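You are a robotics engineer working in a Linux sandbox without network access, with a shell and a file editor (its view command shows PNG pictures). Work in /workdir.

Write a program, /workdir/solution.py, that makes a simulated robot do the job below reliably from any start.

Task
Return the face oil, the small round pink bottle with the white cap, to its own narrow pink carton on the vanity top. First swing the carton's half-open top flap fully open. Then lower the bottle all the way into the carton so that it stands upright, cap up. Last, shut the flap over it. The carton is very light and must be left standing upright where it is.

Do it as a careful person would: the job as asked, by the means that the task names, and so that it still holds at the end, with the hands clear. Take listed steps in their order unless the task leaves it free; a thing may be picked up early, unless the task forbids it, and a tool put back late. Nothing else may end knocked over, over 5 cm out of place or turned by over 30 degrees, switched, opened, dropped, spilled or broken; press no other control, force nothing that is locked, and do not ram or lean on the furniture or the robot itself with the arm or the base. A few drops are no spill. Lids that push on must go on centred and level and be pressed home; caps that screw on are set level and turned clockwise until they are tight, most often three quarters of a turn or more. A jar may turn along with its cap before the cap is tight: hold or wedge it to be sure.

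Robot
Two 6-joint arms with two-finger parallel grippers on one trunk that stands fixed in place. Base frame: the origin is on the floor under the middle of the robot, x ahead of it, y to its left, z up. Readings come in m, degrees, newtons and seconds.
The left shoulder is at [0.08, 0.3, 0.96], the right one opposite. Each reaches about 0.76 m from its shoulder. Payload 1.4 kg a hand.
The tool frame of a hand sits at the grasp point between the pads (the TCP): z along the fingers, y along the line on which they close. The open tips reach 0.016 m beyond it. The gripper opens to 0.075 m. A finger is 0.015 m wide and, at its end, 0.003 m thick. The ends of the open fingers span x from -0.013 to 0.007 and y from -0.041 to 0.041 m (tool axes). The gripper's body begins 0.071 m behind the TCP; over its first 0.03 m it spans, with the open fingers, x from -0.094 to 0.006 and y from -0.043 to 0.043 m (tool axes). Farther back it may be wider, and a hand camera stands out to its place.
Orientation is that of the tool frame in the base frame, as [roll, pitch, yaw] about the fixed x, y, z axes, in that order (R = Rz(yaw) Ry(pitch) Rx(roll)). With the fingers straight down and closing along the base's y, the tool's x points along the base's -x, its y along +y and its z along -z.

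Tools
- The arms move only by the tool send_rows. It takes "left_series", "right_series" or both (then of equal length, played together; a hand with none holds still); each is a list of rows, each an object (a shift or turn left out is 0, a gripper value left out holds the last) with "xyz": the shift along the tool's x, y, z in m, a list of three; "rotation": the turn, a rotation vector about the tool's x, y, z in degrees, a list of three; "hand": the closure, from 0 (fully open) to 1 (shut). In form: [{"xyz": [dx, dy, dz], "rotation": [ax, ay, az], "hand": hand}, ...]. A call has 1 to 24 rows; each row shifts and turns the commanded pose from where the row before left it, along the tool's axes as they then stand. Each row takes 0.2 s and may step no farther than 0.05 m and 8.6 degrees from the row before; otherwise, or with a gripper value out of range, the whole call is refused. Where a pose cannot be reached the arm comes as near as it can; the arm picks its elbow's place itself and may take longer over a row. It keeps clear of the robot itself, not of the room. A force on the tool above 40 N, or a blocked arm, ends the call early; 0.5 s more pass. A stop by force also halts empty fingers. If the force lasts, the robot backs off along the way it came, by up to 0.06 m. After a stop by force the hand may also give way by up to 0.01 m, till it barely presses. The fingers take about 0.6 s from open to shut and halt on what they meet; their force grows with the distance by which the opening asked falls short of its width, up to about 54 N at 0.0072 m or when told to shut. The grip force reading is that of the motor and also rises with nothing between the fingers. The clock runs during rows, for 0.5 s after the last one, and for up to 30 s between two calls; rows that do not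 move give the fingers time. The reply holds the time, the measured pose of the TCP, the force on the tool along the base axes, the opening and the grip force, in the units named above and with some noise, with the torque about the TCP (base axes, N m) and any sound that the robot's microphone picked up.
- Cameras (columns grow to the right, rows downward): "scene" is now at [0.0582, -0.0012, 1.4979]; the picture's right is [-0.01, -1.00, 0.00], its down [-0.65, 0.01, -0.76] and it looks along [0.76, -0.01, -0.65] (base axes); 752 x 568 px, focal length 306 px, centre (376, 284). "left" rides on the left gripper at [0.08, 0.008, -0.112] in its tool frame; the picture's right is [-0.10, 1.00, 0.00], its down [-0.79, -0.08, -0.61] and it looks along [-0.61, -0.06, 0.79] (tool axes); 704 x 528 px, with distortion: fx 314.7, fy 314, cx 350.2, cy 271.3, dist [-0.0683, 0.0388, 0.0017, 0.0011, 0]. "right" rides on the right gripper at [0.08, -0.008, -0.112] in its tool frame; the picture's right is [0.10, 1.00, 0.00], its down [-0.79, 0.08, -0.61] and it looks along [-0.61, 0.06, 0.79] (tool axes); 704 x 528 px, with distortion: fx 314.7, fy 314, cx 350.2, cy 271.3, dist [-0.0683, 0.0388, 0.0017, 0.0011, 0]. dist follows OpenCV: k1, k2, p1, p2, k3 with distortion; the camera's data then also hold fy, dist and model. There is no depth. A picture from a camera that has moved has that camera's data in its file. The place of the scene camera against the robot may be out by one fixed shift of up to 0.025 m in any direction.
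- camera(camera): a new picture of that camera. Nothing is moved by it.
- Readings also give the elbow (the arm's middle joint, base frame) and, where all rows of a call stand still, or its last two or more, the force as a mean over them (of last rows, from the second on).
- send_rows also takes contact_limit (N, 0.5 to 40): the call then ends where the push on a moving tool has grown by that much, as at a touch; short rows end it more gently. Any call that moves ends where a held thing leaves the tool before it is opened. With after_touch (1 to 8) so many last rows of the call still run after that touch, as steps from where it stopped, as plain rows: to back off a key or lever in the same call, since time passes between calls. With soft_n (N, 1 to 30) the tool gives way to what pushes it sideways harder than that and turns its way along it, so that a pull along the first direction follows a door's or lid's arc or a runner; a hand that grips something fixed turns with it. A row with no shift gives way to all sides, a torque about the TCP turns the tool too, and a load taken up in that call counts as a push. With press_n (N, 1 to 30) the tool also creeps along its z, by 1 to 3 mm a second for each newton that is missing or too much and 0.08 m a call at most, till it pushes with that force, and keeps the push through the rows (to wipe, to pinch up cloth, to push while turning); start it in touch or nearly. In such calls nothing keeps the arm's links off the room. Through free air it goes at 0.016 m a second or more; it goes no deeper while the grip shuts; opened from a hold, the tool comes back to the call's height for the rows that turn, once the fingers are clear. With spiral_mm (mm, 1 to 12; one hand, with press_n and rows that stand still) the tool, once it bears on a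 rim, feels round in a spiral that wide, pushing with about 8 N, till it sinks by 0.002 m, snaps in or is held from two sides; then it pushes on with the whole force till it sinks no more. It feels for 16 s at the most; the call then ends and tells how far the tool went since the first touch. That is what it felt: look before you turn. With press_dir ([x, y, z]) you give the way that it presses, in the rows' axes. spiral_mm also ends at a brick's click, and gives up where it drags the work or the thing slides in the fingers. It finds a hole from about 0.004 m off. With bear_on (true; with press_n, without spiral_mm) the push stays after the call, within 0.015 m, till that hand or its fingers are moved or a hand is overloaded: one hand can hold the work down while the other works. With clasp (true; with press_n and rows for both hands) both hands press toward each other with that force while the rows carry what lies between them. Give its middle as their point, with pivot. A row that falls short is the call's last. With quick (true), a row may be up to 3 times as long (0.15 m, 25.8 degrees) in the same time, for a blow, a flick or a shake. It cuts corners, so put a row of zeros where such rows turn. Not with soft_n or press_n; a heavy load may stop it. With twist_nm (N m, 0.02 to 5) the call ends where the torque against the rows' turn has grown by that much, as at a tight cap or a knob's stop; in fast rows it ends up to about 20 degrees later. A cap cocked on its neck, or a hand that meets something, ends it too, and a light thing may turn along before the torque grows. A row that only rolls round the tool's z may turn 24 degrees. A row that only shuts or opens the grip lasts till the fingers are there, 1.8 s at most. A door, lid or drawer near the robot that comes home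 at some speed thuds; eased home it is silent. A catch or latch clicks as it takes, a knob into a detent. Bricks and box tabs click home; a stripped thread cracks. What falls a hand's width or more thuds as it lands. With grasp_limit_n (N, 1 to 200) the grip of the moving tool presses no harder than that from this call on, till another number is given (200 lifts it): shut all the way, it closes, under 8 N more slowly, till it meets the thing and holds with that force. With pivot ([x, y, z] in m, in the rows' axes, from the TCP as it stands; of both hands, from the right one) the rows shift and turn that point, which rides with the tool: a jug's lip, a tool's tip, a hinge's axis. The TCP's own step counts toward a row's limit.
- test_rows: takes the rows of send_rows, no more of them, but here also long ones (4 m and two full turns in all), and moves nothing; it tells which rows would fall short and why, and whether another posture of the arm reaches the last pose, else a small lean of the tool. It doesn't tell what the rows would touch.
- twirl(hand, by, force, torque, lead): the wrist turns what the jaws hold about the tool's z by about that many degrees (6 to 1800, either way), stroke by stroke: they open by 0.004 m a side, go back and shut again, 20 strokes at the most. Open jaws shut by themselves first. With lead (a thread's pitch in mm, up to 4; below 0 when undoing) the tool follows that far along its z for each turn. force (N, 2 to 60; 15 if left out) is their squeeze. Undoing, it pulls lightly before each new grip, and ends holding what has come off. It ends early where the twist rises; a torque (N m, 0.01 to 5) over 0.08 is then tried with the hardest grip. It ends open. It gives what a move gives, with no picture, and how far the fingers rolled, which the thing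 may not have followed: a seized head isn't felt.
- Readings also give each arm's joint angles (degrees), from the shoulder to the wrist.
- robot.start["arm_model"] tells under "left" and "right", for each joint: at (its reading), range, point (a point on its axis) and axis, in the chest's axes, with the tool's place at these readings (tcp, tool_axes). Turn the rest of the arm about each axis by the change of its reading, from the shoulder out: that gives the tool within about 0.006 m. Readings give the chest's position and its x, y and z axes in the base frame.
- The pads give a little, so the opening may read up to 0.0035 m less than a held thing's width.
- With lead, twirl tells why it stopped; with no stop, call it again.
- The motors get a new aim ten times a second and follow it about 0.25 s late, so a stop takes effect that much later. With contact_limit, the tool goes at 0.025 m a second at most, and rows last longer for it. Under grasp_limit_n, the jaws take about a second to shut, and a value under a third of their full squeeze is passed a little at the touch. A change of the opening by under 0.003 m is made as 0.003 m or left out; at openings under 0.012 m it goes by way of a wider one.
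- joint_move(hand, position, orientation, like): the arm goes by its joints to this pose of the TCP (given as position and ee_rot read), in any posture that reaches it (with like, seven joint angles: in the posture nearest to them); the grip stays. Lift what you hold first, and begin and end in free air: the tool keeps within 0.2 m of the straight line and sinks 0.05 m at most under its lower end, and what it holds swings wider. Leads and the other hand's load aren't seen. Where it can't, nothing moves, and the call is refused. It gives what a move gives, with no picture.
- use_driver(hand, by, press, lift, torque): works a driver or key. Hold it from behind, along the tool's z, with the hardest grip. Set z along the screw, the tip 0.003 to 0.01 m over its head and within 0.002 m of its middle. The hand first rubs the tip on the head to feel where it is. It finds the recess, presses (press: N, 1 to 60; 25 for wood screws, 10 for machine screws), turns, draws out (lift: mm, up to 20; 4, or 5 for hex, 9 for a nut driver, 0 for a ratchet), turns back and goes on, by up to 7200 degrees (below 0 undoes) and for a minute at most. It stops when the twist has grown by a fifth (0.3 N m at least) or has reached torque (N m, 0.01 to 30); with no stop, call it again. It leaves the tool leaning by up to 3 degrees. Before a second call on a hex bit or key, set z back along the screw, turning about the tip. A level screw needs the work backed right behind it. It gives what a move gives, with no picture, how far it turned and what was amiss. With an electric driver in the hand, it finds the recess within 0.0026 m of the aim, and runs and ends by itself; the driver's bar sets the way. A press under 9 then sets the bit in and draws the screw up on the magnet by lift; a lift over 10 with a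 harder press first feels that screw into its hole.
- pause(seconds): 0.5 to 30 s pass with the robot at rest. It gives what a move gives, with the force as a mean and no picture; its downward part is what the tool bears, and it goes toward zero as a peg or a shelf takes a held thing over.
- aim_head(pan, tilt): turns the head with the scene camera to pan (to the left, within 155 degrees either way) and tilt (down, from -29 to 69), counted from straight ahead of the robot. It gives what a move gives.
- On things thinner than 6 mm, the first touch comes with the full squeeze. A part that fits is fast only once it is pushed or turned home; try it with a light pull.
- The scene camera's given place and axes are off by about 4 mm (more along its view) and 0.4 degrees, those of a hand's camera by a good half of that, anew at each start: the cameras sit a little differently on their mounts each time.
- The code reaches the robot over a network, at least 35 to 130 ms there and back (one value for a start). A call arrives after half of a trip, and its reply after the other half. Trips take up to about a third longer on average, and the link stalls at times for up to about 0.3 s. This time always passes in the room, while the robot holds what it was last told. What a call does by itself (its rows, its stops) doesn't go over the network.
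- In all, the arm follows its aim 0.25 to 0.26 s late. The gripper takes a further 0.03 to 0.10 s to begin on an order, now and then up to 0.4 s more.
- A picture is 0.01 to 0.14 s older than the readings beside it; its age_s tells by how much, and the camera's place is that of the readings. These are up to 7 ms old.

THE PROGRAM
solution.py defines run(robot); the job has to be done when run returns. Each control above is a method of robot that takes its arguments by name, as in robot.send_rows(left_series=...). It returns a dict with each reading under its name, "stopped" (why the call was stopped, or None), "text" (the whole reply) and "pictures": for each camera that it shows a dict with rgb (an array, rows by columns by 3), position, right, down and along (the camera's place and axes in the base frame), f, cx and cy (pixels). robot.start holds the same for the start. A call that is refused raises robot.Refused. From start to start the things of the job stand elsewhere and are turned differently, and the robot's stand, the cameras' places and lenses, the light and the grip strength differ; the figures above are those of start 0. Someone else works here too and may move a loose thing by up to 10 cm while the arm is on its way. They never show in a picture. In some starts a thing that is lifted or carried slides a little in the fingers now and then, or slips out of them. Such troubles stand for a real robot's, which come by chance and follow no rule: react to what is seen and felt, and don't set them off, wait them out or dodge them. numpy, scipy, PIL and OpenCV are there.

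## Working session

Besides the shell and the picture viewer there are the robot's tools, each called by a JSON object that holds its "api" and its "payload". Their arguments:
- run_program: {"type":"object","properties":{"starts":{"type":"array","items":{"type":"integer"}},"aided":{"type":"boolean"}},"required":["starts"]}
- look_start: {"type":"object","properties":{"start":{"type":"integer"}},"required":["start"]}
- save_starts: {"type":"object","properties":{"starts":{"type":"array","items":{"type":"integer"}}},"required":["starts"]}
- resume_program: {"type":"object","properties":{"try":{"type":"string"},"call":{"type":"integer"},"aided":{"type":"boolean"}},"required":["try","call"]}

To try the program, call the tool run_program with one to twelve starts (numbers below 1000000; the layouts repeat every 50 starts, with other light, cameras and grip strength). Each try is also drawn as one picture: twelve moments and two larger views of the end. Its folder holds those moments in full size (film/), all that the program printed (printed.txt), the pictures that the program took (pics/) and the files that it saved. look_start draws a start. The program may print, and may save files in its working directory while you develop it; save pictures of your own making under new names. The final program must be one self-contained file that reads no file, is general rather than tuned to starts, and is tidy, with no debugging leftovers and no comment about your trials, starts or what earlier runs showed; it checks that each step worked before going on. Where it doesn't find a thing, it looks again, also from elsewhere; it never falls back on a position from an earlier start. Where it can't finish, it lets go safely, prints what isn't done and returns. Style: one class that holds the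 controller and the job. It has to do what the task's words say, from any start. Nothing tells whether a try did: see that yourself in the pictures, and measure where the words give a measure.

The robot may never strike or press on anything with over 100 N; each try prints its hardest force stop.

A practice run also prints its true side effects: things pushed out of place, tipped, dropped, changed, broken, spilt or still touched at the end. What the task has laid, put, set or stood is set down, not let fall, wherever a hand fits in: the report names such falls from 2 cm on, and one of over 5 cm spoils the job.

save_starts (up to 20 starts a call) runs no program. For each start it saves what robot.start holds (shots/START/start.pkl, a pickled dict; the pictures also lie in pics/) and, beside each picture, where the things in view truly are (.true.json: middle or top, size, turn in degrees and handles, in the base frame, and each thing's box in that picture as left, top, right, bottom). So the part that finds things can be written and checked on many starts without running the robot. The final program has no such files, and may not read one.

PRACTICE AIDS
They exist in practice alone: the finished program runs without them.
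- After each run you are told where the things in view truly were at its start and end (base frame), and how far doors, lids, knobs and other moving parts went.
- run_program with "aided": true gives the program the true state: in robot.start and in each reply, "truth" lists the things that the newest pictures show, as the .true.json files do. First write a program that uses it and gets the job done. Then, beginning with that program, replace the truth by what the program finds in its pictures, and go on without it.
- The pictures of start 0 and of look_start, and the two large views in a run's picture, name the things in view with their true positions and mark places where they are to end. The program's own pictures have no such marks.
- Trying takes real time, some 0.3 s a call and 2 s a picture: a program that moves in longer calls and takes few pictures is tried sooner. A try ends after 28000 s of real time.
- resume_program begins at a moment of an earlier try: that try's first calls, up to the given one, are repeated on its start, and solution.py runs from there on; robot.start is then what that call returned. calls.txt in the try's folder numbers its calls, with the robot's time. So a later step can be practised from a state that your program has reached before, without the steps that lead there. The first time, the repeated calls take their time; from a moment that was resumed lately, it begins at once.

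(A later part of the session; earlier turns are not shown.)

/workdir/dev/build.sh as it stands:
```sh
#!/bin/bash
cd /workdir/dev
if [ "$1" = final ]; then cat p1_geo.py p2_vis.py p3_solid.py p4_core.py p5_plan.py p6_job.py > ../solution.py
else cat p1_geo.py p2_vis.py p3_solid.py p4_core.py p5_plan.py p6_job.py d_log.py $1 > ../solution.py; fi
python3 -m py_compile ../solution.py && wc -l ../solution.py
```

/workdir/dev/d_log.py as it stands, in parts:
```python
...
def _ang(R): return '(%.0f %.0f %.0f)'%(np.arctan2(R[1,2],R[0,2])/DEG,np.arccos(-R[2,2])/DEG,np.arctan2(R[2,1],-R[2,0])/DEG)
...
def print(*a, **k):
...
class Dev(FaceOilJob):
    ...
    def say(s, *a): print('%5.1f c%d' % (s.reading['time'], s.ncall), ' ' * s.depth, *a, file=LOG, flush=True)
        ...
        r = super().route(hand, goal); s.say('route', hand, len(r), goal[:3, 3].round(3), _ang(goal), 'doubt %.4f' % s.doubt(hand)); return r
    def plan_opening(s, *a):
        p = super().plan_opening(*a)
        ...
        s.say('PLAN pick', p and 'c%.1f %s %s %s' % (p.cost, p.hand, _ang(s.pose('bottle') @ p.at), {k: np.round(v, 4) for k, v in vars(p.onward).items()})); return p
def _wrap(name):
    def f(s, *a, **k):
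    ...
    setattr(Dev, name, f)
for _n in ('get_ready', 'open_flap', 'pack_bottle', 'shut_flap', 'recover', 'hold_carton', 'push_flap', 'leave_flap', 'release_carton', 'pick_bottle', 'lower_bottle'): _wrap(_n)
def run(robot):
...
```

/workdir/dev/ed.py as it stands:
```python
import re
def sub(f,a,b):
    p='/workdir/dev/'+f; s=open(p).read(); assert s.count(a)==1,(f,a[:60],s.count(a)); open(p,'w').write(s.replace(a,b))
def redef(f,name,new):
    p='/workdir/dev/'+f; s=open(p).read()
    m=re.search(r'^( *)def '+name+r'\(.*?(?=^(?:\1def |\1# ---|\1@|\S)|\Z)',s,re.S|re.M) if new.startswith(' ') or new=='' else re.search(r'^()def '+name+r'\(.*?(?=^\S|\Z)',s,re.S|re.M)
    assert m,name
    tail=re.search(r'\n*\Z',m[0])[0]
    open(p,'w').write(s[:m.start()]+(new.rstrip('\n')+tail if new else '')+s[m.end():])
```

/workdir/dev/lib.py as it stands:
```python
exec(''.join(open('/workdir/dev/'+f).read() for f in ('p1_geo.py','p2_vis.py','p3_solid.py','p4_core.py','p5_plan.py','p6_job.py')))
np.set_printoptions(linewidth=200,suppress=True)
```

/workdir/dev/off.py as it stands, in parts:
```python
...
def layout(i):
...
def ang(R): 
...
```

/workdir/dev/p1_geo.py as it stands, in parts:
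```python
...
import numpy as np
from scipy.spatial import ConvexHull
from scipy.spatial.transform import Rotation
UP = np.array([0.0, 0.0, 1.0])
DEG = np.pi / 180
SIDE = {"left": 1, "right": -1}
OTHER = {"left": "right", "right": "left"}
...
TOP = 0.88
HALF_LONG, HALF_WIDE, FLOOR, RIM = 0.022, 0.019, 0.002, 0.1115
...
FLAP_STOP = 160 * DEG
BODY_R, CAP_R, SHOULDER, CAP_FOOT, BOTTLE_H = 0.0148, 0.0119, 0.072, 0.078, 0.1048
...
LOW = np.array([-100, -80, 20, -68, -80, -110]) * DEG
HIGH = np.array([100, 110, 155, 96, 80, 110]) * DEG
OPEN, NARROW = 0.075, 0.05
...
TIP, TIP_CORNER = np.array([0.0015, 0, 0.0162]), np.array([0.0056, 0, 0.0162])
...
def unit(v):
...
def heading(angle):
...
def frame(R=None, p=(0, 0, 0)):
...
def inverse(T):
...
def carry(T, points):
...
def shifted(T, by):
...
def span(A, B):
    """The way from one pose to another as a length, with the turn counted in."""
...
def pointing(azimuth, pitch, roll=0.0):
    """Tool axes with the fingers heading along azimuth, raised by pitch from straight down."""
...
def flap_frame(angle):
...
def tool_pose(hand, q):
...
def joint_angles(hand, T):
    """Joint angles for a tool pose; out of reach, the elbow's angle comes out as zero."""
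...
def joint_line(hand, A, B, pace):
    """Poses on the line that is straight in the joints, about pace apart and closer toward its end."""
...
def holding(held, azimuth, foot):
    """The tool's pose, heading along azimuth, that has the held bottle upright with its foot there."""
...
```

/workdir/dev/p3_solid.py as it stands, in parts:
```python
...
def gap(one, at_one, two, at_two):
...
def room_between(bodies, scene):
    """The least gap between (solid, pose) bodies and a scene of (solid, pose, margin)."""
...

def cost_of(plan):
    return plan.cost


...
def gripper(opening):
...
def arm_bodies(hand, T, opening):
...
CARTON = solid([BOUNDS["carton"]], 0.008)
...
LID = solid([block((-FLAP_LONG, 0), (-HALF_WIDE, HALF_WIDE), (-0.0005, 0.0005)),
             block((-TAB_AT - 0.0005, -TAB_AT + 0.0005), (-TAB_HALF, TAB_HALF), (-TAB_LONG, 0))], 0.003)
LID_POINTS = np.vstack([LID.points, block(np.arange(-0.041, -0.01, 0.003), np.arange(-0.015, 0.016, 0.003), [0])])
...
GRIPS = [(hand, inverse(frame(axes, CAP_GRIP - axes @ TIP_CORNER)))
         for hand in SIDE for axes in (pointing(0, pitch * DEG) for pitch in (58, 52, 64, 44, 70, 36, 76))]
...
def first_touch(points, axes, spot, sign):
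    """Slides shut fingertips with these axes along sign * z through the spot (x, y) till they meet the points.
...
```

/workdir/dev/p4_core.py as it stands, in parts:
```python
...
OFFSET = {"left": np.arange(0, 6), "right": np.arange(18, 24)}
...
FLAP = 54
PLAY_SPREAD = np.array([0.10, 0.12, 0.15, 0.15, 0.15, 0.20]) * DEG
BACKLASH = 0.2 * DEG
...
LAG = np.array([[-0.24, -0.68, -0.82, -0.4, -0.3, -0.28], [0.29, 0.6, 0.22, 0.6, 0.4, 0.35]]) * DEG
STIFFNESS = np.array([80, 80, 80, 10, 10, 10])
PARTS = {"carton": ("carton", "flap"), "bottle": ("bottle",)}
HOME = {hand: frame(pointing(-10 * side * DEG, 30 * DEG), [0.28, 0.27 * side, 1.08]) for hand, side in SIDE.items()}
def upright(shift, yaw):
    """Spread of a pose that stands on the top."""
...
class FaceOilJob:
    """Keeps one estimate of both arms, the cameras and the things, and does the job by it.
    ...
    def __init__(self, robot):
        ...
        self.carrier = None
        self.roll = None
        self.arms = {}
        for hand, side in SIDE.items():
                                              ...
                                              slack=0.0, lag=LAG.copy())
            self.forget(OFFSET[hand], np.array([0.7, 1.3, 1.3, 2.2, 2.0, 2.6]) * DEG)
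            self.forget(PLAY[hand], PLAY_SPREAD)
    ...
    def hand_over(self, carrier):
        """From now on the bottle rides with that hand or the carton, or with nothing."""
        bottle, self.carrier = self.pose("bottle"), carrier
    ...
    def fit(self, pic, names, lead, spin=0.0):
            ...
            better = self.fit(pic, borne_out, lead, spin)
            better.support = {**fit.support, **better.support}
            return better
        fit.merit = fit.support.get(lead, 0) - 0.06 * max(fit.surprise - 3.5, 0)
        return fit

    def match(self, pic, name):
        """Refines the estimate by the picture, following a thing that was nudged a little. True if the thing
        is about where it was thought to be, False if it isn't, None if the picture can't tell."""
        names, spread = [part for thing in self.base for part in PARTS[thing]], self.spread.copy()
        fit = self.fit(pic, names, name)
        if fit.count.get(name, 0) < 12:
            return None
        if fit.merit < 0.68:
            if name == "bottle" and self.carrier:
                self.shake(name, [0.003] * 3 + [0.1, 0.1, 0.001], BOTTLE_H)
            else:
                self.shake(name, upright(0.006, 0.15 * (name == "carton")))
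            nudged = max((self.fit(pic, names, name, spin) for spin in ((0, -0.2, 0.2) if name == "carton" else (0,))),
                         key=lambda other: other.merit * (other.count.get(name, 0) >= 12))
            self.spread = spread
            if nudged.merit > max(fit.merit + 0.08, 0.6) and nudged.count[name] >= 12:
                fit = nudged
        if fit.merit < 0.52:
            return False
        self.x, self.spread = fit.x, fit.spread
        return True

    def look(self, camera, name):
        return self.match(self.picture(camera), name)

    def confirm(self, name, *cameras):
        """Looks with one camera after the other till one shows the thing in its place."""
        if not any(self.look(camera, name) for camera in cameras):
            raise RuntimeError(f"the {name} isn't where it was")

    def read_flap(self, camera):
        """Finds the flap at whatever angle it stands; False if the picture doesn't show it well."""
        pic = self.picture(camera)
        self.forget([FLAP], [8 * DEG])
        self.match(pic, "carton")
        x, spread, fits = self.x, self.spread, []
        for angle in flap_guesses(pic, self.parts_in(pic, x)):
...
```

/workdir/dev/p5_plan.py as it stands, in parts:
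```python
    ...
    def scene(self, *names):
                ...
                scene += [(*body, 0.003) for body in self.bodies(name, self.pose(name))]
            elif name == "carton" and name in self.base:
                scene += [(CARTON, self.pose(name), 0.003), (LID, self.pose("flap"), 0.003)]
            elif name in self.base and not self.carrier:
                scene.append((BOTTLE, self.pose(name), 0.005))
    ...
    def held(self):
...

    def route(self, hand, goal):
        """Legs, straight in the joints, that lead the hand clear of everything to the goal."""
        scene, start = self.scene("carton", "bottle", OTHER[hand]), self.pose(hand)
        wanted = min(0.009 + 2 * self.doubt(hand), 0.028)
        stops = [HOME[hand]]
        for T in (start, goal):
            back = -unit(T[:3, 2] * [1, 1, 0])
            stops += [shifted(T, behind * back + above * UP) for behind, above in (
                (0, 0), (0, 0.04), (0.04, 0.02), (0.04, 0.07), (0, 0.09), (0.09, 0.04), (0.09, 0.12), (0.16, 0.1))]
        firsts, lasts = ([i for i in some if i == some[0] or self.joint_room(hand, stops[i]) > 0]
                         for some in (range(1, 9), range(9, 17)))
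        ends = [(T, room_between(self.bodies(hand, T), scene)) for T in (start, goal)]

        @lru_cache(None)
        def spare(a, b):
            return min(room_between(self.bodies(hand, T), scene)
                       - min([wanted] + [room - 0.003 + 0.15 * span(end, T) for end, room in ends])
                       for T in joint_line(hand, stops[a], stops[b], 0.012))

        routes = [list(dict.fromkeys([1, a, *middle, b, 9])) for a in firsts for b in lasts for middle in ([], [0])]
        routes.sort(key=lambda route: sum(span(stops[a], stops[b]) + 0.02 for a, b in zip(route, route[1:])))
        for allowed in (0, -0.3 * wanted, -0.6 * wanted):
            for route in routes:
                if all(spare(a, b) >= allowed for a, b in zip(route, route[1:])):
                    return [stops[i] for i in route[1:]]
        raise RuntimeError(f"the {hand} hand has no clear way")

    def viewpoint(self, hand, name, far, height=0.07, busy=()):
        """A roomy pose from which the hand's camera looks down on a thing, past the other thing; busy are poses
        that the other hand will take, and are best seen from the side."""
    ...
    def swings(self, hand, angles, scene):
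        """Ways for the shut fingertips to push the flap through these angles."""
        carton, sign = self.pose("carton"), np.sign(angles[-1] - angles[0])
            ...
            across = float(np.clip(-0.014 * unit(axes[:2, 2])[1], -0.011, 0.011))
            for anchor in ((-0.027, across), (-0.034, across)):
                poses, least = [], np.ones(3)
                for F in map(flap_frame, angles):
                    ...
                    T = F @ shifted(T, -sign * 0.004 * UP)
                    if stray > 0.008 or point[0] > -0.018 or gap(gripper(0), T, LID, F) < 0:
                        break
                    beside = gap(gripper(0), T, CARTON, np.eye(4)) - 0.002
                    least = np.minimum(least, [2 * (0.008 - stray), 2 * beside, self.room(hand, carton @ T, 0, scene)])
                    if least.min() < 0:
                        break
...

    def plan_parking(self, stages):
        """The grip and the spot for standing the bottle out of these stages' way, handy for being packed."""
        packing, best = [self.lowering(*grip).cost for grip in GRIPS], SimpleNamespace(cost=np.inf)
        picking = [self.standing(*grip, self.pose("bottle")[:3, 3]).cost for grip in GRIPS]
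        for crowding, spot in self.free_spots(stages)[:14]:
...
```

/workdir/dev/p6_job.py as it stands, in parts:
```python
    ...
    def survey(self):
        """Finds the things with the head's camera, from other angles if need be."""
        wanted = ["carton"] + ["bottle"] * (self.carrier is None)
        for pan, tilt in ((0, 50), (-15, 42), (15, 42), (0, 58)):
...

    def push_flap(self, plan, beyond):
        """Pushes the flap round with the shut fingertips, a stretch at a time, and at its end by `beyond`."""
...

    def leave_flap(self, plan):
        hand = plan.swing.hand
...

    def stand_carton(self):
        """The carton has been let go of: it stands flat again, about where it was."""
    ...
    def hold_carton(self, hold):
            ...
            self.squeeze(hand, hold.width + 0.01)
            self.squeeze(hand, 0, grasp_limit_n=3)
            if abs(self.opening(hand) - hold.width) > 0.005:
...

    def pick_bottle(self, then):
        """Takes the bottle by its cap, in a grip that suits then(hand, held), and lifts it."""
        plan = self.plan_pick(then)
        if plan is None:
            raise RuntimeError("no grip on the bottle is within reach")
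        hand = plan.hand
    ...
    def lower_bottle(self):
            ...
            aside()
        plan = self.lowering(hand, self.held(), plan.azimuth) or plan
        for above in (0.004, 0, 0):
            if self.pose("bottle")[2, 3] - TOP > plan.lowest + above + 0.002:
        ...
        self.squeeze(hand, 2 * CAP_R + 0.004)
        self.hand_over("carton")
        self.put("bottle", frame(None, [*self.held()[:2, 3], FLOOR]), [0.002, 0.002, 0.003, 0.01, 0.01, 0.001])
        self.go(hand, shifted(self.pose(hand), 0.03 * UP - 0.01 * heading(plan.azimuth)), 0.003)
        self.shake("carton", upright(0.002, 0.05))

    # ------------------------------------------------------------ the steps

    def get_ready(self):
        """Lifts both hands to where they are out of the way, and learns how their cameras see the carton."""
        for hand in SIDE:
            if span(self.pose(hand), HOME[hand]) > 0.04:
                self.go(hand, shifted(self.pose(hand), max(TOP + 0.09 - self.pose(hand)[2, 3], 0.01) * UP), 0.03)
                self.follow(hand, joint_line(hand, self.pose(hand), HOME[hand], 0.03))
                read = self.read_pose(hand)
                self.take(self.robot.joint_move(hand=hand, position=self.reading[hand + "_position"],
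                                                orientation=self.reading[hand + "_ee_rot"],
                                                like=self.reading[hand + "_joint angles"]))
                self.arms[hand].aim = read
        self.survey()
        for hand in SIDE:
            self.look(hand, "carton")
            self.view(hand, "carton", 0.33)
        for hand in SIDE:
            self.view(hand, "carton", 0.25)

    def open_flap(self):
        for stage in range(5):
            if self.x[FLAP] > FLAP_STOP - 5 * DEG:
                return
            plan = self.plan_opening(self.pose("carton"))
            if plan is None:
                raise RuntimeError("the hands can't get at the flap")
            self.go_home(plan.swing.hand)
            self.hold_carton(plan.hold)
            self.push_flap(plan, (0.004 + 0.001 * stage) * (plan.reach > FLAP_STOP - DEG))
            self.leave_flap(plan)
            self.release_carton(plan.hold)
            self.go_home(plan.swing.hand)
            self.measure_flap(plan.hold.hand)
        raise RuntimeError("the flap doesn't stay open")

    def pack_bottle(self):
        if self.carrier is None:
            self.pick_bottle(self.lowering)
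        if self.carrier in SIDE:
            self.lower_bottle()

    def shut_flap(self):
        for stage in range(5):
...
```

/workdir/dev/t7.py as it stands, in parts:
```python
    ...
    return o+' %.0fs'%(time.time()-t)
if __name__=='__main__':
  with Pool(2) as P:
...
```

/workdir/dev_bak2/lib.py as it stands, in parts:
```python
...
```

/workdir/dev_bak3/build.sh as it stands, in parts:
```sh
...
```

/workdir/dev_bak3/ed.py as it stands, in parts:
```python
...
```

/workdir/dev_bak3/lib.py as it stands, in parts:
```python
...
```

```bash
cd /workdir/dev; cat > t14.py <<'E'
from off import *
s=layout(36); C=s.pose('carton'); scene=s.scene(); print(C[:3,3],scene[0][1][:3,3])
res=[]
for hand in SIDE:
  for azimuth,pitch,roll in product(s.bearings(hand,C[:3,3],99,9),(45,58,71,84,97,110),(0,-20,20,-40,40,-60,60,-80,80,100,-100)):
    R=pointing(azimuth,pitch*DEG,roll*DEG)
    if s.joint_room(hand,frame(R,carry(C,[.04,0,RIM+.005])-R@TIP))<-.002: continue
    axes=C[:3,:3].T@R; across=float(np.clip(-0.014*unit(axes[:2,2])[1],-.011,.011))
    for anchor in ((-.02,across),(-.027,across),(-.034,across),(-.027,1.25*across),(-.021,1.25*across)):
        F=flap_frame(160*DEG); T,point,stray=first_touch(LID_POINTS,F[:3,:3].T@axes,anchor,-1); T=F@shifted(T,0.004*UP)
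        if stray>.01 or gap(gripper(0),T,LID,F)<0: continue
        q=joint_angles(hand,C@T)
        res.append((min(s.room(hand,C@T,0,scene),gap(gripper(0),T,CARTON,np.eye(4))-.002),hand,ang(R),np.round(anchor,3),round(stray,4),point.round(3),s.joint_room(hand,C@T).round(4),round(gap(gripper(0),T,CARTON,np.eye(4)),4)))
res.sort(key=lambda r:-r[0])
for r in res[:14]: print(*r)
E
python3 t14.py
```

```text
[ 0.585 -0.081  0.88 ] [ 0.635 -0.2    0.88 ]
0.0038441089580242786 right (  41 84 -80) [-0.021 -0.014] 0.0057 [-0.012 -0.019  0.   ] 0.0189 0.0058
0.002920452480623505 left ( -63 84 -80) [-0.034  0.007] 0.0056 [-0.012  0.019  0.   ] 0.0088 0.0052
0.0028383624799855596 left ( -72 84 -20) [-0.027  0.011] 0.0081 [-0.023  0.019  0.   ] 0.0063 0.0048
0.00271824892250023 right (  41 84 -100) [-0.021 -0.014] 0.0035 [-0.009 -0.019  0.   ] 0.0049 0.0047
0.0026887911230057474 left ( -72 84 -100) [-0.021  0.011] 0.0033 [-0.012  0.019  0.   ] 0.0032 0.0047
0.002227732085719376 right (  41 97 -100) [-0.021 -0.014] 0.0022 [-0.009 -0.019  0.   ] 0.0022 0.0051
0.001999396342113569 left ( -72 97 -80) [-0.021  0.011] 0.0031 [-0.009  0.019  0.   ] 0.0052 0.004
0.0019046551653657418 left ( -72 97 -60) [-0.027  0.011] 0.0029 [-0.009  0.019  0.   ] 0.0048 0.0039
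0.0018818827578757202 right (  41 97 -100) [-0.027 -0.014] 0.0022 [-0.015 -0.019  0.   ] 0.0029 0.0064
0.0017956434661478013 left ( -63 84 -100) [-0.034  0.007] 0.0058 [-0.018  0.019  0.   ] 0.0105 0.0038
0.0017934601670820498 right (  32 97 -100) [-0.027 -0.014] 0.0028 [-0.009 -0.019  0.   ] 0.0029 0.0038
0.0017746146468305612 right (  32 84 -80) [-0.027 -0.014] 0.006 [-0.015 -0.019  0.   ] 0.0199 0.0038
0.0017131210348476957 right (  14 84  20) [-0.021 -0.013] 0.0076 [-0.018 -0.019  0.   ] 0.0263 0.0051
0.0016644555251235631 right (  32 97 -100) [-0.034 -0.011] 0.0032 [-0.012 -0.019  0.   ] 0.0037 0.0037
```

```bash
cd /workdir/dev; python3 - <<'E'
from ed import *
sub('p5_plan.py','''            for anchor in ((-0.027, across), (-0.034, across)):
                poses, least = [], np.ones(3)''','''            for anchor in [(-0.027, across), (-0.034, across)] + [(-0.021, 1.25 * across)] * bool(sign < 0):
                poses, least = [], np.ones(4)''')
sub('p5_plan.py','''                    if stray > 0.008 or point[0] > -0.018 or gap(gripper(0), T, LID, F) < 0:
                        break
                    beside = gap(gripper(0), T, CARTON, np.eye(4)) - 0.002
                    least = np.minimum(least, [2 * (0.008 - stray), 2 * beside, self.room(hand, carton @ T, 0, scene)])
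''','''                    lever = -point[0] - (0.0175 if sign > 0 else 0.0115)
                    if stray > 0.008 or lever < 0 or gap(gripper(0), T, LID, F) < 0:
                        break
                    beside = gap(gripper(0), T, CARTON, np.eye(4)) - 0.002
                    least = np.minimum(least, [2 * (0.008 - stray), 0.004 + 2 * lever, 2 * beside,
                                               self.room(hand, carton @ T, 0, scene)])
''')
E
python3 t7.py 36 43 49 37
```

```text
36 [ 0.58 -0.08] h -32 c2.9 160 c2.3 press( -31 86  40) push r(  73 84 -80)
    SHUT c3.2   0 c2.6  push r(  73 84 -80) 6s
43 [ 0.61 -0.02] h -57 c2.8 160 c2.2 press(  -9 86   0) push r(  84 84 -80)
    SHUT c2.1   0 c1.5  push l(  54 84  40) 6s
49 [ 0.51 -0.03] h -23 c2.5 160 c1.9 grip (  90 68   0) push l( -50 84 -40) 8s
37 [0.6  0.02] h -54 c2.9 160 c2.3 press( -19 86   0) push r(  85 97 -40) 6s
```

```bash
cd /workdir/dev; python3 - <<'E'
from ed import *
redef('p4_core.py','match','''    def match(self, pic, name):
        """Refines the estimate by the picture, following a thing that was nudged a little. True if the thing
        is about where it was thought to be, False if it isn't, None if the picture can't tell."""
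        names, spread = [part for thing in self.base for part in PARTS[thing]], self.spread.copy()
        fit = self.fit(pic, names, name)
        vague = fit.reach > 20
        if fit.count.get(name, 0) < (45 if vague and pic.camera in SIDE else 12):
            return None
        if fit.merit < 0.68:
            if name == "bottle" and self.carrier:
                self.shake(name, [0.003] * 3 + [0.1, 0.1, 0.001], BOTTLE_H)
            else:
                self.shake(name, upright(0.006, 0.15 * (name == "carton")))
            nudged = max((self.fit(pic, names, name, spin) for spin in ((0, -0.2, 0.2) if name == "carton" else (0,))),
                         key=lambda other: other.merit * (other.count.get(name, 0) >= 12))
            self.spread = spread
            if nudged.merit > max(fit.merit + 0.08, 0.64) and nudged.count[name] >= 12:
                fit = nudged
        if fit.merit < (0.68 if vague else 0.52):
            return False
        self.x, self.spread = fit.x, fit.spread
        return True
''')
sub('p4_core.py','''            better.support = {**fit.support, **better.support}
            return better
        fit.merit = fit.support.get(lead, 0) - 0.06 * max(fit.surprise - 3.5, 0)
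''','''            better.support, better.count = {**fit.support, **better.support}, {**fit.count, **better.count}
            return better
        fit.reach, fit.merit = reach, fit.support.get(lead, 0) - 0.06 * max(fit.surprise - 3.5, 0)
''')
redef('p4_core.py','confirm','''    def confirm(self, name, *cameras):
        """Asks one camera after the other till one can tell if the thing is in its place; once a step has
        gone amiss twice, a camera that misses it is overruled by one that shows it."""
        for camera in cameras:
            seen = self.look(camera, name)
            if seen:
                return
            if seen is False and self.setbacks < 2:
                break
        raise RuntimeError(f"the {name} isn't where it was")
''')
sub('p4_core.py','''        self.roll = None
        self.arms = {}''','''        self.packed = False
        self.roll = None
        self.setbacks = 0
        self.arms = {}''')
sub('p4_core.py','np.array([0.7, 1.3, 1.3, 2.2, 2.0, 2.6]) * DEG)','OFFSET_SPREAD)')
sub('p4_core.py','PLAY_SPREAD = np','OFFSET_SPREAD = np.array([0.7, 1.3, 1.3, 2.2, 2.0, 2.6]) * DEG\nPLAY_SPREAD = np')
sub('p4_core.py','rides with that hand or the carton, or with nothing','rides with that hand, or with none')
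sub('p5_plan.py','''            elif name == "carton" and name in self.base:
                scene += [(CARTON, self.pose(name), 0.003), (LID, self.pose("flap"), 0.003)]
            elif name in self.base and not self.carrier:''','''            elif name == "carton" and name in self.base:
                scene += [(CARTON, self.pose(name), 0.003), (LID, self.pose("flap"), 0.003)]
            elif name == "bottle" and name in self.base and not self.carrier:''')
sub('p5_plan.py','''    def plan_parking(self, stages):
        """The grip and the spot for standing the bottle out of these stages' way, handy for being packed."""
        packing, best = [self.lowering(*grip).cost for grip in GRIPS], SimpleNamespace(cost=np.inf)
''','''    def packing_costs(self):
        return [self.lowering(*grip).cost for grip in GRIPS]

    def plan_parking(self, stages):
        """The grip and the spot for standing the bottle out of these stages' way, handy for being packed."""
        packing, best = self.packing_costs(), SimpleNamespace(cost=np.inf)
''')
f='p6_job.py'
sub(f,'''["bottle"] * (self.carrier is None)''','''["bottle"] * (not self.carrier and not self.packed)''')
redef(f,'push_flap','''    def push_flap(self, stage, beyond):
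        """Pushes the flap round with the shut fingertips, a stretch at a time, and at its end by `beyond`."""
        swing, hand = stage.swing, stage.swing.hand
        self.squeeze(hand, 0)
        self.approach(hand, "carton", self.touching(swing, self.x[FLAP], -0.004), stage.way)
        start = self.x[FLAP]
        angles = np.linspace(start, swing.reach, 2 + int(abs(swing.reach - start) / (4 * DEG)))
        for stretch in np.array_split(angles, 1 + len(angles) // 11):
            self.follow(hand, [self.pose("carton") @ self.touching(swing, angle) for angle in stretch])
            self.set_flap(stretch[-1], 6 * DEG)
            self.shake("carton", [0.001, 0.001, 0.0005, 0.015, 0.015, 0.03])
            seen = [self.look(camera, "carton") for camera in (OTHER[hand], hand)]
            if not any(seen):
                self.confirm("carton", "scene")
        if beyond:
            self.go(hand, self.pose("carton") @ self.touching(swing, swing.reach, beyond), 0.002, free=False)
        self.go(hand, self.pose("carton") @ self.touching(swing, swing.reach, -0.005), 0.003)
        self.withdraw(hand)
''')
s=open(f).read(); a=s.index('    def leave_flap'); b=s.index('    def stand_carton'); open(f,'w').write(s[:a]+s[b:])
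redef(f,'pick_bottle','''    def pick_bottle(self, onward):
        """Takes the bottle by its cap, in the grip that suits best what is to come, and lifts it."""
        plan = self.plan_pick(self.pose("bottle")[:3, 3], onward)
        if plan.cost == np.inf:
            raise RuntimeError("no grip on the bottle is within reach")
        hand, grip = plan.hand, inverse(self.pose("bottle")) @ plan.pose
        self.go_home(OTHER[hand])
        self.squeeze(hand, NARROW)
        self.view(hand, "bottle")
        self.approach(hand, "bottle", grip, plan.way)
        self.squeeze(hand, 2 * CAP_R + 0.01)
        self.squeeze(hand, 0, grasp_limit_n=20)
        if not self.has_cap(hand):
            raise RuntimeError("the fingers haven't closed on the cap")
        self.hand_over(hand)
        self.shake("bottle", [0.001] * 3 + [0.03, 0.03, 0.001], BOTTLE_H)
        self.go(hand, shifted(self.pose(hand), 0.03 * UP))
        self.check_grip(hand)

    def stand_bottle(self, spots):
        """Sets the held bottle down on the best of these spots, given with their costs."""
        hand = self.carrier
        plans = [(cost, self.standing(hand, self.held(), spot), spot) for cost, spot in spots]
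        _, plan, spot = min(plans, key=lambda entry: entry[0] + entry[1].cost)
        if plan.cost == np.inf:
            raise RuntimeError("no free spot for the bottle is within reach")
        self.travel(hand, shifted(plan.pose, 0.02 * UP))
        for height in (0.008, 0.003, -0.002):
            self.check_grip(hand)
            self.go(hand, holding(self.held(), plan.azimuth, spot + height * UP), 0.002, free=height > 0)
        self.squeeze(hand, 2 * CAP_R + 0.006)
        foot = self.pose("bottle")[:2, 3]
        self.hand_over(None)
        self.put("bottle", frame(None, [*foot, TOP]), upright(0.002, 1e-3))
        self.squeeze(hand, NARROW)
        self.go(hand, shifted(self.pose(hand), 0.04 * plan.way), 0.004)
        self.confirm("bottle", hand, "scene")
        self.go_home(hand)

    def park_bottle(self, stages):
        """Stands the bottle aside, where it is out of these stages' way and handy for being packed."""
        plan = self.plan_parking(stages)
        if plan.cost == np.inf:
            raise RuntimeError("the bottle can't be taken out of the way")
        self.pick_bottle(plan.onward)
        self.stand_bottle([(0, plan.spot)])
''')
sub(f,'''        if plan is None:
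            raise RuntimeError("the carton is out of reach with this grip")''','''        if plan.cost == np.inf:
            self.stand_bottle(self.free_spots())
            raise RuntimeError("the carton is out of reach with this grip")''')
sub(f,'''        plan = self.lowering(hand, self.held(), plan.azimuth) or plan
''','''        anew = self.lowering(hand, self.held(), plan.azimuth)
        plan = anew if anew.cost < np.inf else plan
''')
sub(f,'''        self.hand_over("carton")
        self.put("bottle", frame(None, [*self.held()[:2, 3], FLOOR]), [0.002, 0.002, 0.003, 0.01, 0.01, 0.001])
''','''        self.carrier, self.packed = None, True
        del self.base["bottle"]
''')
s=open(f).read(); a=s.index('    # ------------------------------------------------------------ the steps')
open(f,'w').write(s[:a]+'''    # ------------------------------------------------------------ the steps

    def take_stock(self):
        """Finds the things, and learns from two distances how each free hand's camera sees the carton."""
        self.survey()
        hands = [hand for hand in SIDE if hand != self.carrier]
        for far in (0.33, 0.25):
            for hand in hands:
                self.view(hand, "carton", far)
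        if not any(self.read_flap(hand) for hand in hands):
            self.measure_flap(hands[0])

    def get_ready(self):
        """Lifts both hands to where they are out of the way, with their elbows up."""
        for hand in SIDE:
            if self.pose(hand)[2, 3] < TOP + 0.05:
                self.go(hand, shifted(self.pose(hand), (TOP + 0.09 - self.pose(hand)[2, 3]) * UP), 0.03)
                self.follow(hand, joint_line(hand, self.pose(hand), HOME[hand], 0.03))
                read = self.read_pose(hand)
                self.take(self.robot.joint_move(hand=hand, position=self.reading[hand + "_position"],
                                                orientation=self.reading[hand + "_ee_rot"],
                                                like=self.reading[hand + "_joint angles"]))
                self.arms[hand].aim = read
        if not self.setbacks:
            self.take_stock()

    def open_flap(self):
        if self.carrier:
            self.stand_bottle(self.free_spots())
        for attempt in range(7):
            if self.x[FLAP] > FLAP_STOP - 5 * DEG:
                return
            plan = self.plan_flap(FLAP_STOP, self.scene("bottle"))
            freer = self.plan_flap(FLAP_STOP, self.scene()) if plan.cost > 5.2 else plan
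            if freer.cost == np.inf:
                raise RuntimeError("the hands can't get at the flap")
            if freer.cost < plan.cost - 1:
                self.park_bottle(freer.stages)
                continue
            stage = plan.stages[0]
            self.go_home(stage.swing.hand)
            self.hold_carton(stage.hold)
            self.push_flap(stage, (0.004 + 0.0005 * attempt) * (len(plan.stages) == 1))
            self.release_carton(stage.hold)
            self.go_home(stage.swing.hand)
            self.measure_flap(stage.hold.hand)
        raise RuntimeError("the flap doesn't stay open")

    def pack_bottle(self):
        if self.packed:
            return
        if not self.carrier:
            self.open_flap()
            packing = self.packing_costs()
            if self.plan_pick(self.pose("bottle")[:3, 3], packing).cost > min(packing) + 2.5:
                self.park_bottle([])
            self.pick_bottle(packing)
        self.lower_bottle()

    def shut_flap(self):
        for attempt in range(5):
            plan = self.plan_flap(0, self.scene())
            if plan.cost == np.inf:
                raise RuntimeError("the hands can't get at the flap")
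            stage = plan.stages[0]
            hand, eye = stage.swing.hand, OTHER[stage.swing.hand]
            self.travel(hand, self.viewpoint(hand, "carton", 0.3))
            self.view(eye, "carton", 0.25, height=0.085, busy=stage.swing.poses[::-2])
            self.push_flap(stage, (0.003 + 0.002 * attempt) * (len(plan.stages) == 1))
            self.stand_carton()
            self.travel(hand, self.viewpoint(hand, "carton", 0.3))
            if self.measure_flap(eye) < 2.5 * DEG:
                return
        raise RuntimeError("the flap doesn't stay shut")

    def draw_back(self):
        """Lets go of the carton and takes both hands out of the way."""
        for hand in SIDE:
            if self.carrier == hand and not self.has_cap(hand):
                self.carrier = None
                del self.base["bottle"]
            if self.carrier != hand and self.opening(hand) > 0.01:
                self.squeeze(hand, min(OPEN, self.opening(hand) + 0.02))
        if self.roll:
            for hand in SIDE:
                self.withdraw(hand)
            for hand in SIDE:
                self.go_home(hand)

    def recover(self):
        """Draws back and finds everything anew, trusting less in what was learnt of the arms."""
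        self.draw_back()
        for entries in OFFSET.values():
            self.spread[entries, entries] += (OFFSET_SPREAD / 3) ** 2
        self.take_stock()

    def attempt(self, words, step, tries):
        """Does a step, beginning it anew each time that it goes amiss; tells whether it was done."""
        for self.setbacks in range(tries):
            try:
                if self.setbacks:
                    self.recover()
                step()
                return True
            except (RuntimeError, self.robot.Refused) as trouble:
                print(f"While {words}: {trouble}.")
        return False

    def run(self):
        steps = [("finding the things", self.get_ready), ("opening the flap", self.open_flap),
                 ("lowering the bottle into the carton", self.pack_bottle), ("shutting the flap", self.shut_flap)]
        while steps and self.attempt(*steps[0], 5):
            steps.pop(0)
        self.attempt("drawing back", self.draw_back, 1)
        if self.carrier:
            self.attempt("setting the bottle down", lambda: self.stand_bottle(self.free_spots()), 2)
        print("Not done: " + ", ".join(words for words, _ in steps) + "." if steps else "Done.")


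def run(robot):
    FaceOilJob(robot).run()
''')
s=open('d_log.py').read()
a=s.index('    def plan_opening'); b=s.index('def _wrap')
s=s[:a]+'''    def plan_flap(s, *a):
        p = super().plan_flap(*a)
        s.say('PLAN flap c%.1f' % p.cost, ' ; '.join('%.0f c%.1f %s push %s%s' % (k.swing.reach / DEG, k.cost, (('grip' if k.hold.width else 'press') + _ang(k.hold.at)) if k.hold else '', k.swing.hand, _ang(k.swing.axes)) for k in p.stages if k.cost < np.inf)); return p
    def plan_parking(s, *a):
        p = super().plan_parking(*a); s.say('PLAN park c%.1f' % p.cost, p.cost < np.inf and p.spot.round(3)); return p
'''+s[b:]
s=s.replace("'leave_flap', ","'park_bottle', 'stand_bottle', ")
open('d_log.py','w').write(s)
E
cat > mock.py <<'E'
# kinematic mock of the whole job
from off import *
import sys,traceback
from multiprocessing import Pool
class Ref(Exception): pass
class M(FaceOilJob):
    def opening(s,h): return s.op[h]
    def follow(s,hand,poses,free=True):
        for T in poses:
            q=joint_angles(hand,T); s.jr=min(s.jr,np.minimum(q-LOW,HIGH-q).min())
            s.vr=min(s.vr,(room_between(arm_bodies(hand,T,s.op[hand]),s.scene(OTHER[hand])),s.where))
        s.arms[hand].angles=np.clip(joint_angles(hand,poses[-1]),LOW,HIGH); s.n+=1
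    def lean(s,h,f): pass
    def doubt(s,h): return .002
    def squeeze(s,h,o,**k): s.op[h]=o if not k else (2*CAP_R if k['grasp_limit_n']>5 else s.op[h]-.01)
    def look(s,c,n): return True
    def read_flap(s,c): return True
    def survey(s): pass
    def check_packed(s,*a): pass
    def hold_carton(s,h):
        try: super().hold_carton(h)
        except RuntimeError as e:
            if 'fingertips' not in str(e): raise
    def plan_parking(s,*a): s.notes+=' PARK'; return super().plan_parking(*a)
    def plan_flap(s,*a): p=super().plan_flap(*a); s.notes+=' f%.1f'%p.cost; return p
    def lowering(s,h,held,only=None):
        p=super().lowering(h,held,only)
        if only is not None and p.cost<np.inf: s.notes+=' drop%.0f'%(p.lowest*1e3-2)
        return p
def one(i):
    s=layout(i%50); s.__class__=M; s.op={h:OPEN for h in SIDE}; s.robot.Refused=Ref; s.n=0; s.jr=9; s.vr=(9,''); s.notes=''; t=time.time()
    if i>=50:
        g=np.random.default_rng(i); name=('bottle','carton')[i//50%2]; other=('carton','bottle')[i//50%2]; V=s.scene()[0][1][:3,3]
        while 1:
            p=s.pose(name)[:3,3]+g.uniform(.04,.1)*heading(g.uniform(0,7)); r=p-V
            if -.21<r[0]<.02 and .1<r[1]<.37 and np.linalg.norm(p-s.pose(other)[:3,3])>.07: break
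        s.put(name,frame(s.pose(name)[:3,:3],p),[1e-3]*6); s.notes+=' mv '+name
    try:
        for s.where in ('take_stock','open_flap','pack_bottle','shut_flap','draw_back'): getattr(s,s.where)()
        r='ok'
    except Exception as e: r='FAIL %s %r @%s'%(s.where,e,' < '.join('%s'%f.name for f in traceback.extract_tb(e.__traceback__)[:0:-1]))
    return '%3d %s n%d jr%.1f room%.1f(%s)%s %.0fs'%(i,r,s.n,s.jr/DEG,s.vr[0]*1e3,s.vr[1][:4],s.notes,time.time()-t)
if __name__=='__main__':
  a=[int(i) for i in sys.argv[1:] if ':' not in i]+[k for i in sys.argv[1:] if ':' in i for k in range(*map(int,i.split(':')))]
  with Pool(2) as P:
    for o in P.imap(one,a): print(o,flush=True)
E
./build.sh; timeout 560 python3 mock.py 0:50 > mock.out 2>&1; cut -c1-190 mock.out
```

```text
1623 ../solution.py
  0 ok n61 jr10.4 room10.0(open) f2.4 drop13 f1.5 12s
  1 ok n81 jr10.4 room3.3(open) f4.1 f1.2 drop16 f1.3 22s
  2 ok n62 jr10.4 room10.0(open) f2.1 drop13 f1.4 12s
  3 ok n76 jr10.4 room10.0(open) f3.7 f1.2 drop13 f1.3 24s
  4 ok n63 jr10.4 room2.3(open) f2.7 drop16 f1.3 15s
  5 ok n60 jr10.4 room5.4(open) f2.6 drop15 f1.3 12s
  6 ok n60 jr10.4 room10.0(open) f2.0 drop16 f1.4 12s
  7 ok n64 jr10.4 room6.3(open) f2.3 drop13 f1.3 15s
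  8 ok n76 jr10.4 room6.5(open) f4.4 f1.3 drop15 f1.3 26s
  9 ok n60 jr8.5 room3.7(open) f3.9 drop14 f1.4 9s
 10 ok n76 jr10.4 room10.0(open) f4.0 f1.6 drop14 f1.3 18s
 11 ok n61 jr10.4 room10.0(open) f2.1 drop14 f1.4 11s
 12 ok n79 jr1.8 room5.6(open) f4.0 f1.2 drop16 f1.3 22s
 13 ok n77 jr2.9 room2.0(open) f4.5 f1.3 drop16 f1.4 25s
 14 ok n63 jr10.4 room9.0(take) f2.8 drop13 f1.6 12s
 15 ok n60 jr10.4 room10.0(open) f2.3 drop16 f1.5 8s
 16 ok n62 jr10.4 room8.5(open) f3.1 drop13 f1.5 10s
 17 ok n80 jr10.4 room7.5(open) f3.9 f1.3 drop15 f1.3 21s
 18 ok n63 jr10.0 room13.1(open) f2.8 drop13 f1.7 8s
 19 ok n93 jr9.8 room9.9(open) finf f3.7 PARK f3.7 f1.2 drop16 f1.4 60s
 20 ok n59 jr10.4 room3.7(open) f4.3 drop15 f1.4 18s
 21 ok n59 jr10.4 room9.6(open) f2.2 drop15 f1.5 10s
 22 ok n64 jr10.4 room12.3(open) f3.3 drop16 f1.3 14s
 23 ok n78 jr10.4 room10.0(open) f3.7 f1.3 drop13 f1.3 23s
 24 ok n62 jr9.4 room7.4(open) f2.8 drop14 f1.4 12s
 25 ok n81 jr10.4 room7.1(open) f5.0 f1.6 drop15 f1.3 18s
 26 ok n80 jr10.4 room10.0(open) f3.7 f1.3 drop13 f1.4 27s
 27 ok n92 jr10.4 room1.2(open) finf f6.8 PARK f6.8 f6.8 f2.0 drop17 f1.3 70s
 28 FAIL open_flap RuntimeError('the left hand has no clear way') @route < travel < approach < push_flap < open_flap n23 jr9.5 room10.0(open) finf f5.5 PARK f5.5 f5.5 74s
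 29 ok n62 jr2.9 room9.9(open) f2.4 drop16 f1.4 13s
 30 FAIL pack_bottle RuntimeError('the right hand has no clear way') @route < travel < lower_bottle < pack_bottle n34 jr1.1 room15.1(open) f3.5 6s
 31 ok n58 jr10.4 room8.5(open) f2.2 drop13 f1.4 12s
 32 ok n62 jr3.0 room14.4(open) f3.1 drop14 f1.3 15s
 33 ok n78 jr10.4 room2.0(open) f4.8 f1.4 drop18 f1.4 21s
 34 ok n61 jr8.1 room5.1(open) f3.9 drop13 f1.4 15s
 35 ok n65 jr3.3 room6.2(open) f3.5 drop13 f1.4 15s
 36 ok n62 jr10.4 room4.9(shut) f2.9 drop13 f3.2 11s
 37 ok n64 jr10.4 room7.9(open) f2.9 drop15 f1.7 10s
 38 ok n62 jr10.4 room14.2(open) f3.4 drop13 f1.3 15s
 39 ok n59 jr10.4 room10.0(open) f2.9 drop13 f1.4 13s
 40 ok n92 jr1.8 room3.8(open) finf f4.6 PARK f4.6 f1.7 drop14 f1.3 51s
 41 ok n60 jr10.4 room9.3(shut) f2.2 drop15 f1.5 12s
 42 ok n60 jr10.4 room9.5(open) f2.4 drop13 f1.4 12s
 43 FAIL open_flap RuntimeError('the right hand has no clear way') @route < travel < go_home < open_flap n24 jr10.4 room9.4(open) f2.8 7s
 44 ok n64 jr10.4 room11.8(open) f3.5 drop16 f1.3 12s
 45 ok n77 jr10.4 room4.5(open) f3.9 f1.3 drop15 f1.3 26s
```

```bash
cd /workdir/dev; cat > t15.py <<'E'
from mock import *
def dbg(self,hand,goal):
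    try: return FaceOilJob.route(self,hand,goal)
    except RuntimeError:
        sc=self.scene("carton","bottle",OTHER[hand]); pickle.dump((self.x,self.base,self.arms,self.op,self.carrier,hand,goal),open(f'route{self.i}.pkl','wb'))
        for nm,T in (('start',self.pose(hand)),('goal',goal),('home',HOME[hand])):
            print(self.i,nm,T[:3,3].round(3),ang(T),(joint_angles(hand,T)/DEG).round(0),[round(1e3*room_between(self.bodies(hand,T),[k])) for k in sc])
        print('   other',self.pose(OTHER[hand])[:3,3].round(3),ang(self.pose(OTHER[hand])),'C',self.pose('carton')[:2,3],'B',self.pose('bottle')[:2,3].round(3),'V',sc[0][1][:2,3].round(3))
        raise
M.route=dbg
def f(i): M.i=i; return one(i)
with Pool(2) as P: print(P.map(f,[28,30,43]))
E
python3 t15.py
```

```text
28 start [0.28 0.27 1.08] ( -10 30  -0) [ -7. -24.  89.  86.   1.   2.] [164, 311, 317, 196, 125, 80, 63]
28 goal [0.609 0.043 1.032] ( -84 97 -80) [  -9.   70.   34.  -40.   74. -105.] [33, 31, 12, 48, 17, 37, 32]
28 home [0.28 0.27 1.08] ( -10 30   0) [ -7. -24.  89.  86.   1.   2.] [164, 311, 317, 196, 125, 80, 63]
   other [0.578 0.002 0.951] ( -24 68  -0) C [ 0.597 -0.006] B [ 0.39 -0.  ] V [ 0.585 -0.2  ]
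30 start [ 0.513 -0.017  1.018] (  44 44   0) [ 30.  30.  53.  55. -10. -10.] [26, 36, 19, 145, 199, 200]
30 goal [ 0.475 -0.122  1.118] (  23 44   0) [23. 15. 51. 71.  0.  0.] [80, 15, 8, 189, 237, 231]
30 home [ 0.28 -0.27  1.08] (  10 30   0) [  7. -24.  89.  86.  -1.  -2.] [92, 179, 176, 281, 334, 277]
   other [0.28 0.27 1.08] ( -10 30  -0) C [ 0.506 -0.109] B [ 0.516 -0.014] V [ 0.635 -0.25 ]
43 start [ 0.597 -0.048  1.042] (  27 84 -80) [ 30.  26.  93. -23.   3. -80.] [23, 36, 27, 102, 21, 33, 73]
43 goal [ 0.28 -0.27  1.08] (  10 30   0) [  7. -24.  89.  86.  -1.  -2.] [60, 311, 319, 426, 238, 287, 209]
43 home [ 0.28 -0.27  1.08] (  10 30   0) [  7. -24.  89.  86.  -1.  -2.] [60, 311, 319, 426, 238, 287, 209]
   other [0.603 0.01  1.041] ( -66 86  -0) C [ 0.614 -0.018] B [0.603 0.167] V [ 0.635 -0.15 ]
[" 28 FAIL open_flap RuntimeError('the left hand has no clear way') @route < dbg < travel < approach < push_flap < open_flap n23 jr9.5 room10.0(open) finf f5.5 PARK f5.5 f5.5 72s", " 30 FAIL pack_bottle RuntimeError('the right hand has no clear way') @route < dbg < travel < lower_bottle < pack_bottle n34 jr1.1 room15.1(open) f3.5 6s", " 43 FAIL open_flap RuntimeError('the right hand has no clear way') @route < dbg < travel < go_home < open_flap n24 jr10.4 room9.4(open) f2.8 6s"]
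```

```bash
cd /workdir/dev; python3 - <<'E'
from ed import *
sub('p1_geo.py','from scipy.spatial import ConvexHull','from scipy.sparse.csgraph import dijkstra\nfrom scipy.spatial import ConvexHull')
redef('p5_plan.py','route','''    def route(self, hand, goal):
        """Legs, straight in the joints, that lead the hand clear of everything to the goal: by way of stops
        behind and above both ends, or else of stops picked at random."""
        scene, start = self.scene("carton", "bottle", OTHER[hand]), self.pose(hand)
        ends = [(T, room_between(self.bodies(hand, T), scene)) for T in (start, goal)]
        handy = [HOME[hand]] + [shifted(T, above * UP - behind * unit(T[:3, 2] * [1, 1, 0])) for T in (start, goal)
                                for behind, above in ((0, 0.04), (0.04, 0.02), (0.04, 0.07), (0, 0.09), (0.09, 0.04),
                                                      (0.09, 0.12), (0.16, 0.1))]
        dice = np.random.default_rng(self.setbacks)

        def stray():
            a, b = (joint_angles(hand, T) for T in dice.choice([start, goal, start, goal, *handy[::4]], 2))
            return tool_pose(hand, a + dice.random() * (b - a) + dice.random() * dice.normal(0, STRAY))

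        for share, extra in ((1, 0), (0.7, 0), (0.7, 60), (0.5, 160)):
            wanted = share * min(0.009 + 2 * self.doubt(hand), 0.028)

            def free(T):
                needed = min([wanted] + [room - 0.003 + 0.15 * span(end, T) for end, room in ends])
                return room_between(self.bodies(hand, T), scene) >= needed

            stops = [start, goal] + [T for T in handy + [stray() for _ in range(extra)]
                                     if self.joint_room(hand, T) > 0 and free(T)]
            path = shortest_path(np.array([[span(A, B) + 0.02 for A in stops] for B in stops]), lambda a, b: all(
                map(free, dice.permutation(joint_line(hand, stops[a], stops[b], 0.012)))))
            if path:
                return [stops[i] for i in path[1:]]
        raise RuntimeError(f"the {hand} hand has no clear way")
''')
sub('p3_solid.py','''def cost_of(plan):''','''def shortest_path(lengths, passable):
    """The shortest path from node 0 to node 1 along passable edges, which are tested only as needed."""
    passable = lru_cache(None)(passable)
    while True:
        following, path = dijkstra(lengths, indices=1, return_predecessors=True)[1], [0]
        if following[0] < 0:
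            return None
        while path[-1] != 1:
            path.append(following[path[-1]])
        barred = next(((a, b) for a, b in zip(path, path[1:]) if not passable(a, b)), None)
        if barred is None:
            return path
        lengths[barred] = lengths[barred[::-1]] = 0


def cost_of(plan):''')
sub('p4_core.py','STIFFNESS =','STRAY = np.array([15, 15, 20, 25, 30, 40]) * DEG\nSTIFFNESS =')
E
cat > t16.py <<'E'
from mock import *
for i in (28,30,43):
    s=layout(i); s.__class__=M; s.x,s.base,s.arms,s.op,s.carrier,hand,goal=pickle.load(open(f'route{i}.pkl','rb'))
    for s.setbacks in range(3):
        t=time.time()
        try: r=s.route(hand,goal); print(i,[(T[:3,3].round(2).tolist(),ang(T)) for T in r],'%.1fs'%(time.time()-t))
        except RuntimeError: print(i,'fail','%.1fs'%(time.time()-t))
E
python3 t16.py
```

```text
28 [([0.65, 0.19, 1.08], '( -62 90 -67)'), ([0.61, 0.04, 1.03], '( -84 97 -80)')] 0.6s
28 [([0.61, 0.2, 1.14], '( -75 98 -61)'), ([0.61, 0.04, 1.03], '( -84 97 -80)')] 0.5s
28 [([0.66, 0.28, 1.17], '( -19 80 -87)'), ([0.61, 0.04, 1.03], '( -84 97 -80)')] 1.3s
30 [([0.51, -0.1, 1.17], '(  28 51  -1)'), ([0.47, -0.12, 1.12], '(  23 44   0)')] 0.5s
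30 [([0.49, -0.07, 1.17], '(  29 50  -7)'), ([0.47, -0.12, 1.12], '(  23 44   0)')] 0.4s
30 [([0.51, -0.06, 1.12], '(  38 56  -7)'), ([0.47, -0.12, 1.12], '(  23 44   0)')] 0.4s
43 [([0.38, -0.16, 1.09], '(  27 45 -24)'), ([0.28, -0.27, 1.08], '(  10 30   0)')] 0.3s
43 [([0.51, -0.09, 1.06], '(   1 81 -83)'), ([0.28, -0.27, 1.08], '(  10 30   0)')] 0.4s
43 [([0.39, -0.13, 1.04], '(  11 57 -37)'), ([0.28, -0.27, 1.08], '(  10 30   0)')] 0.2s
```

```bash
cd /workdir/dev; ./build.sh
```

```text
1642 ../solution.py
```

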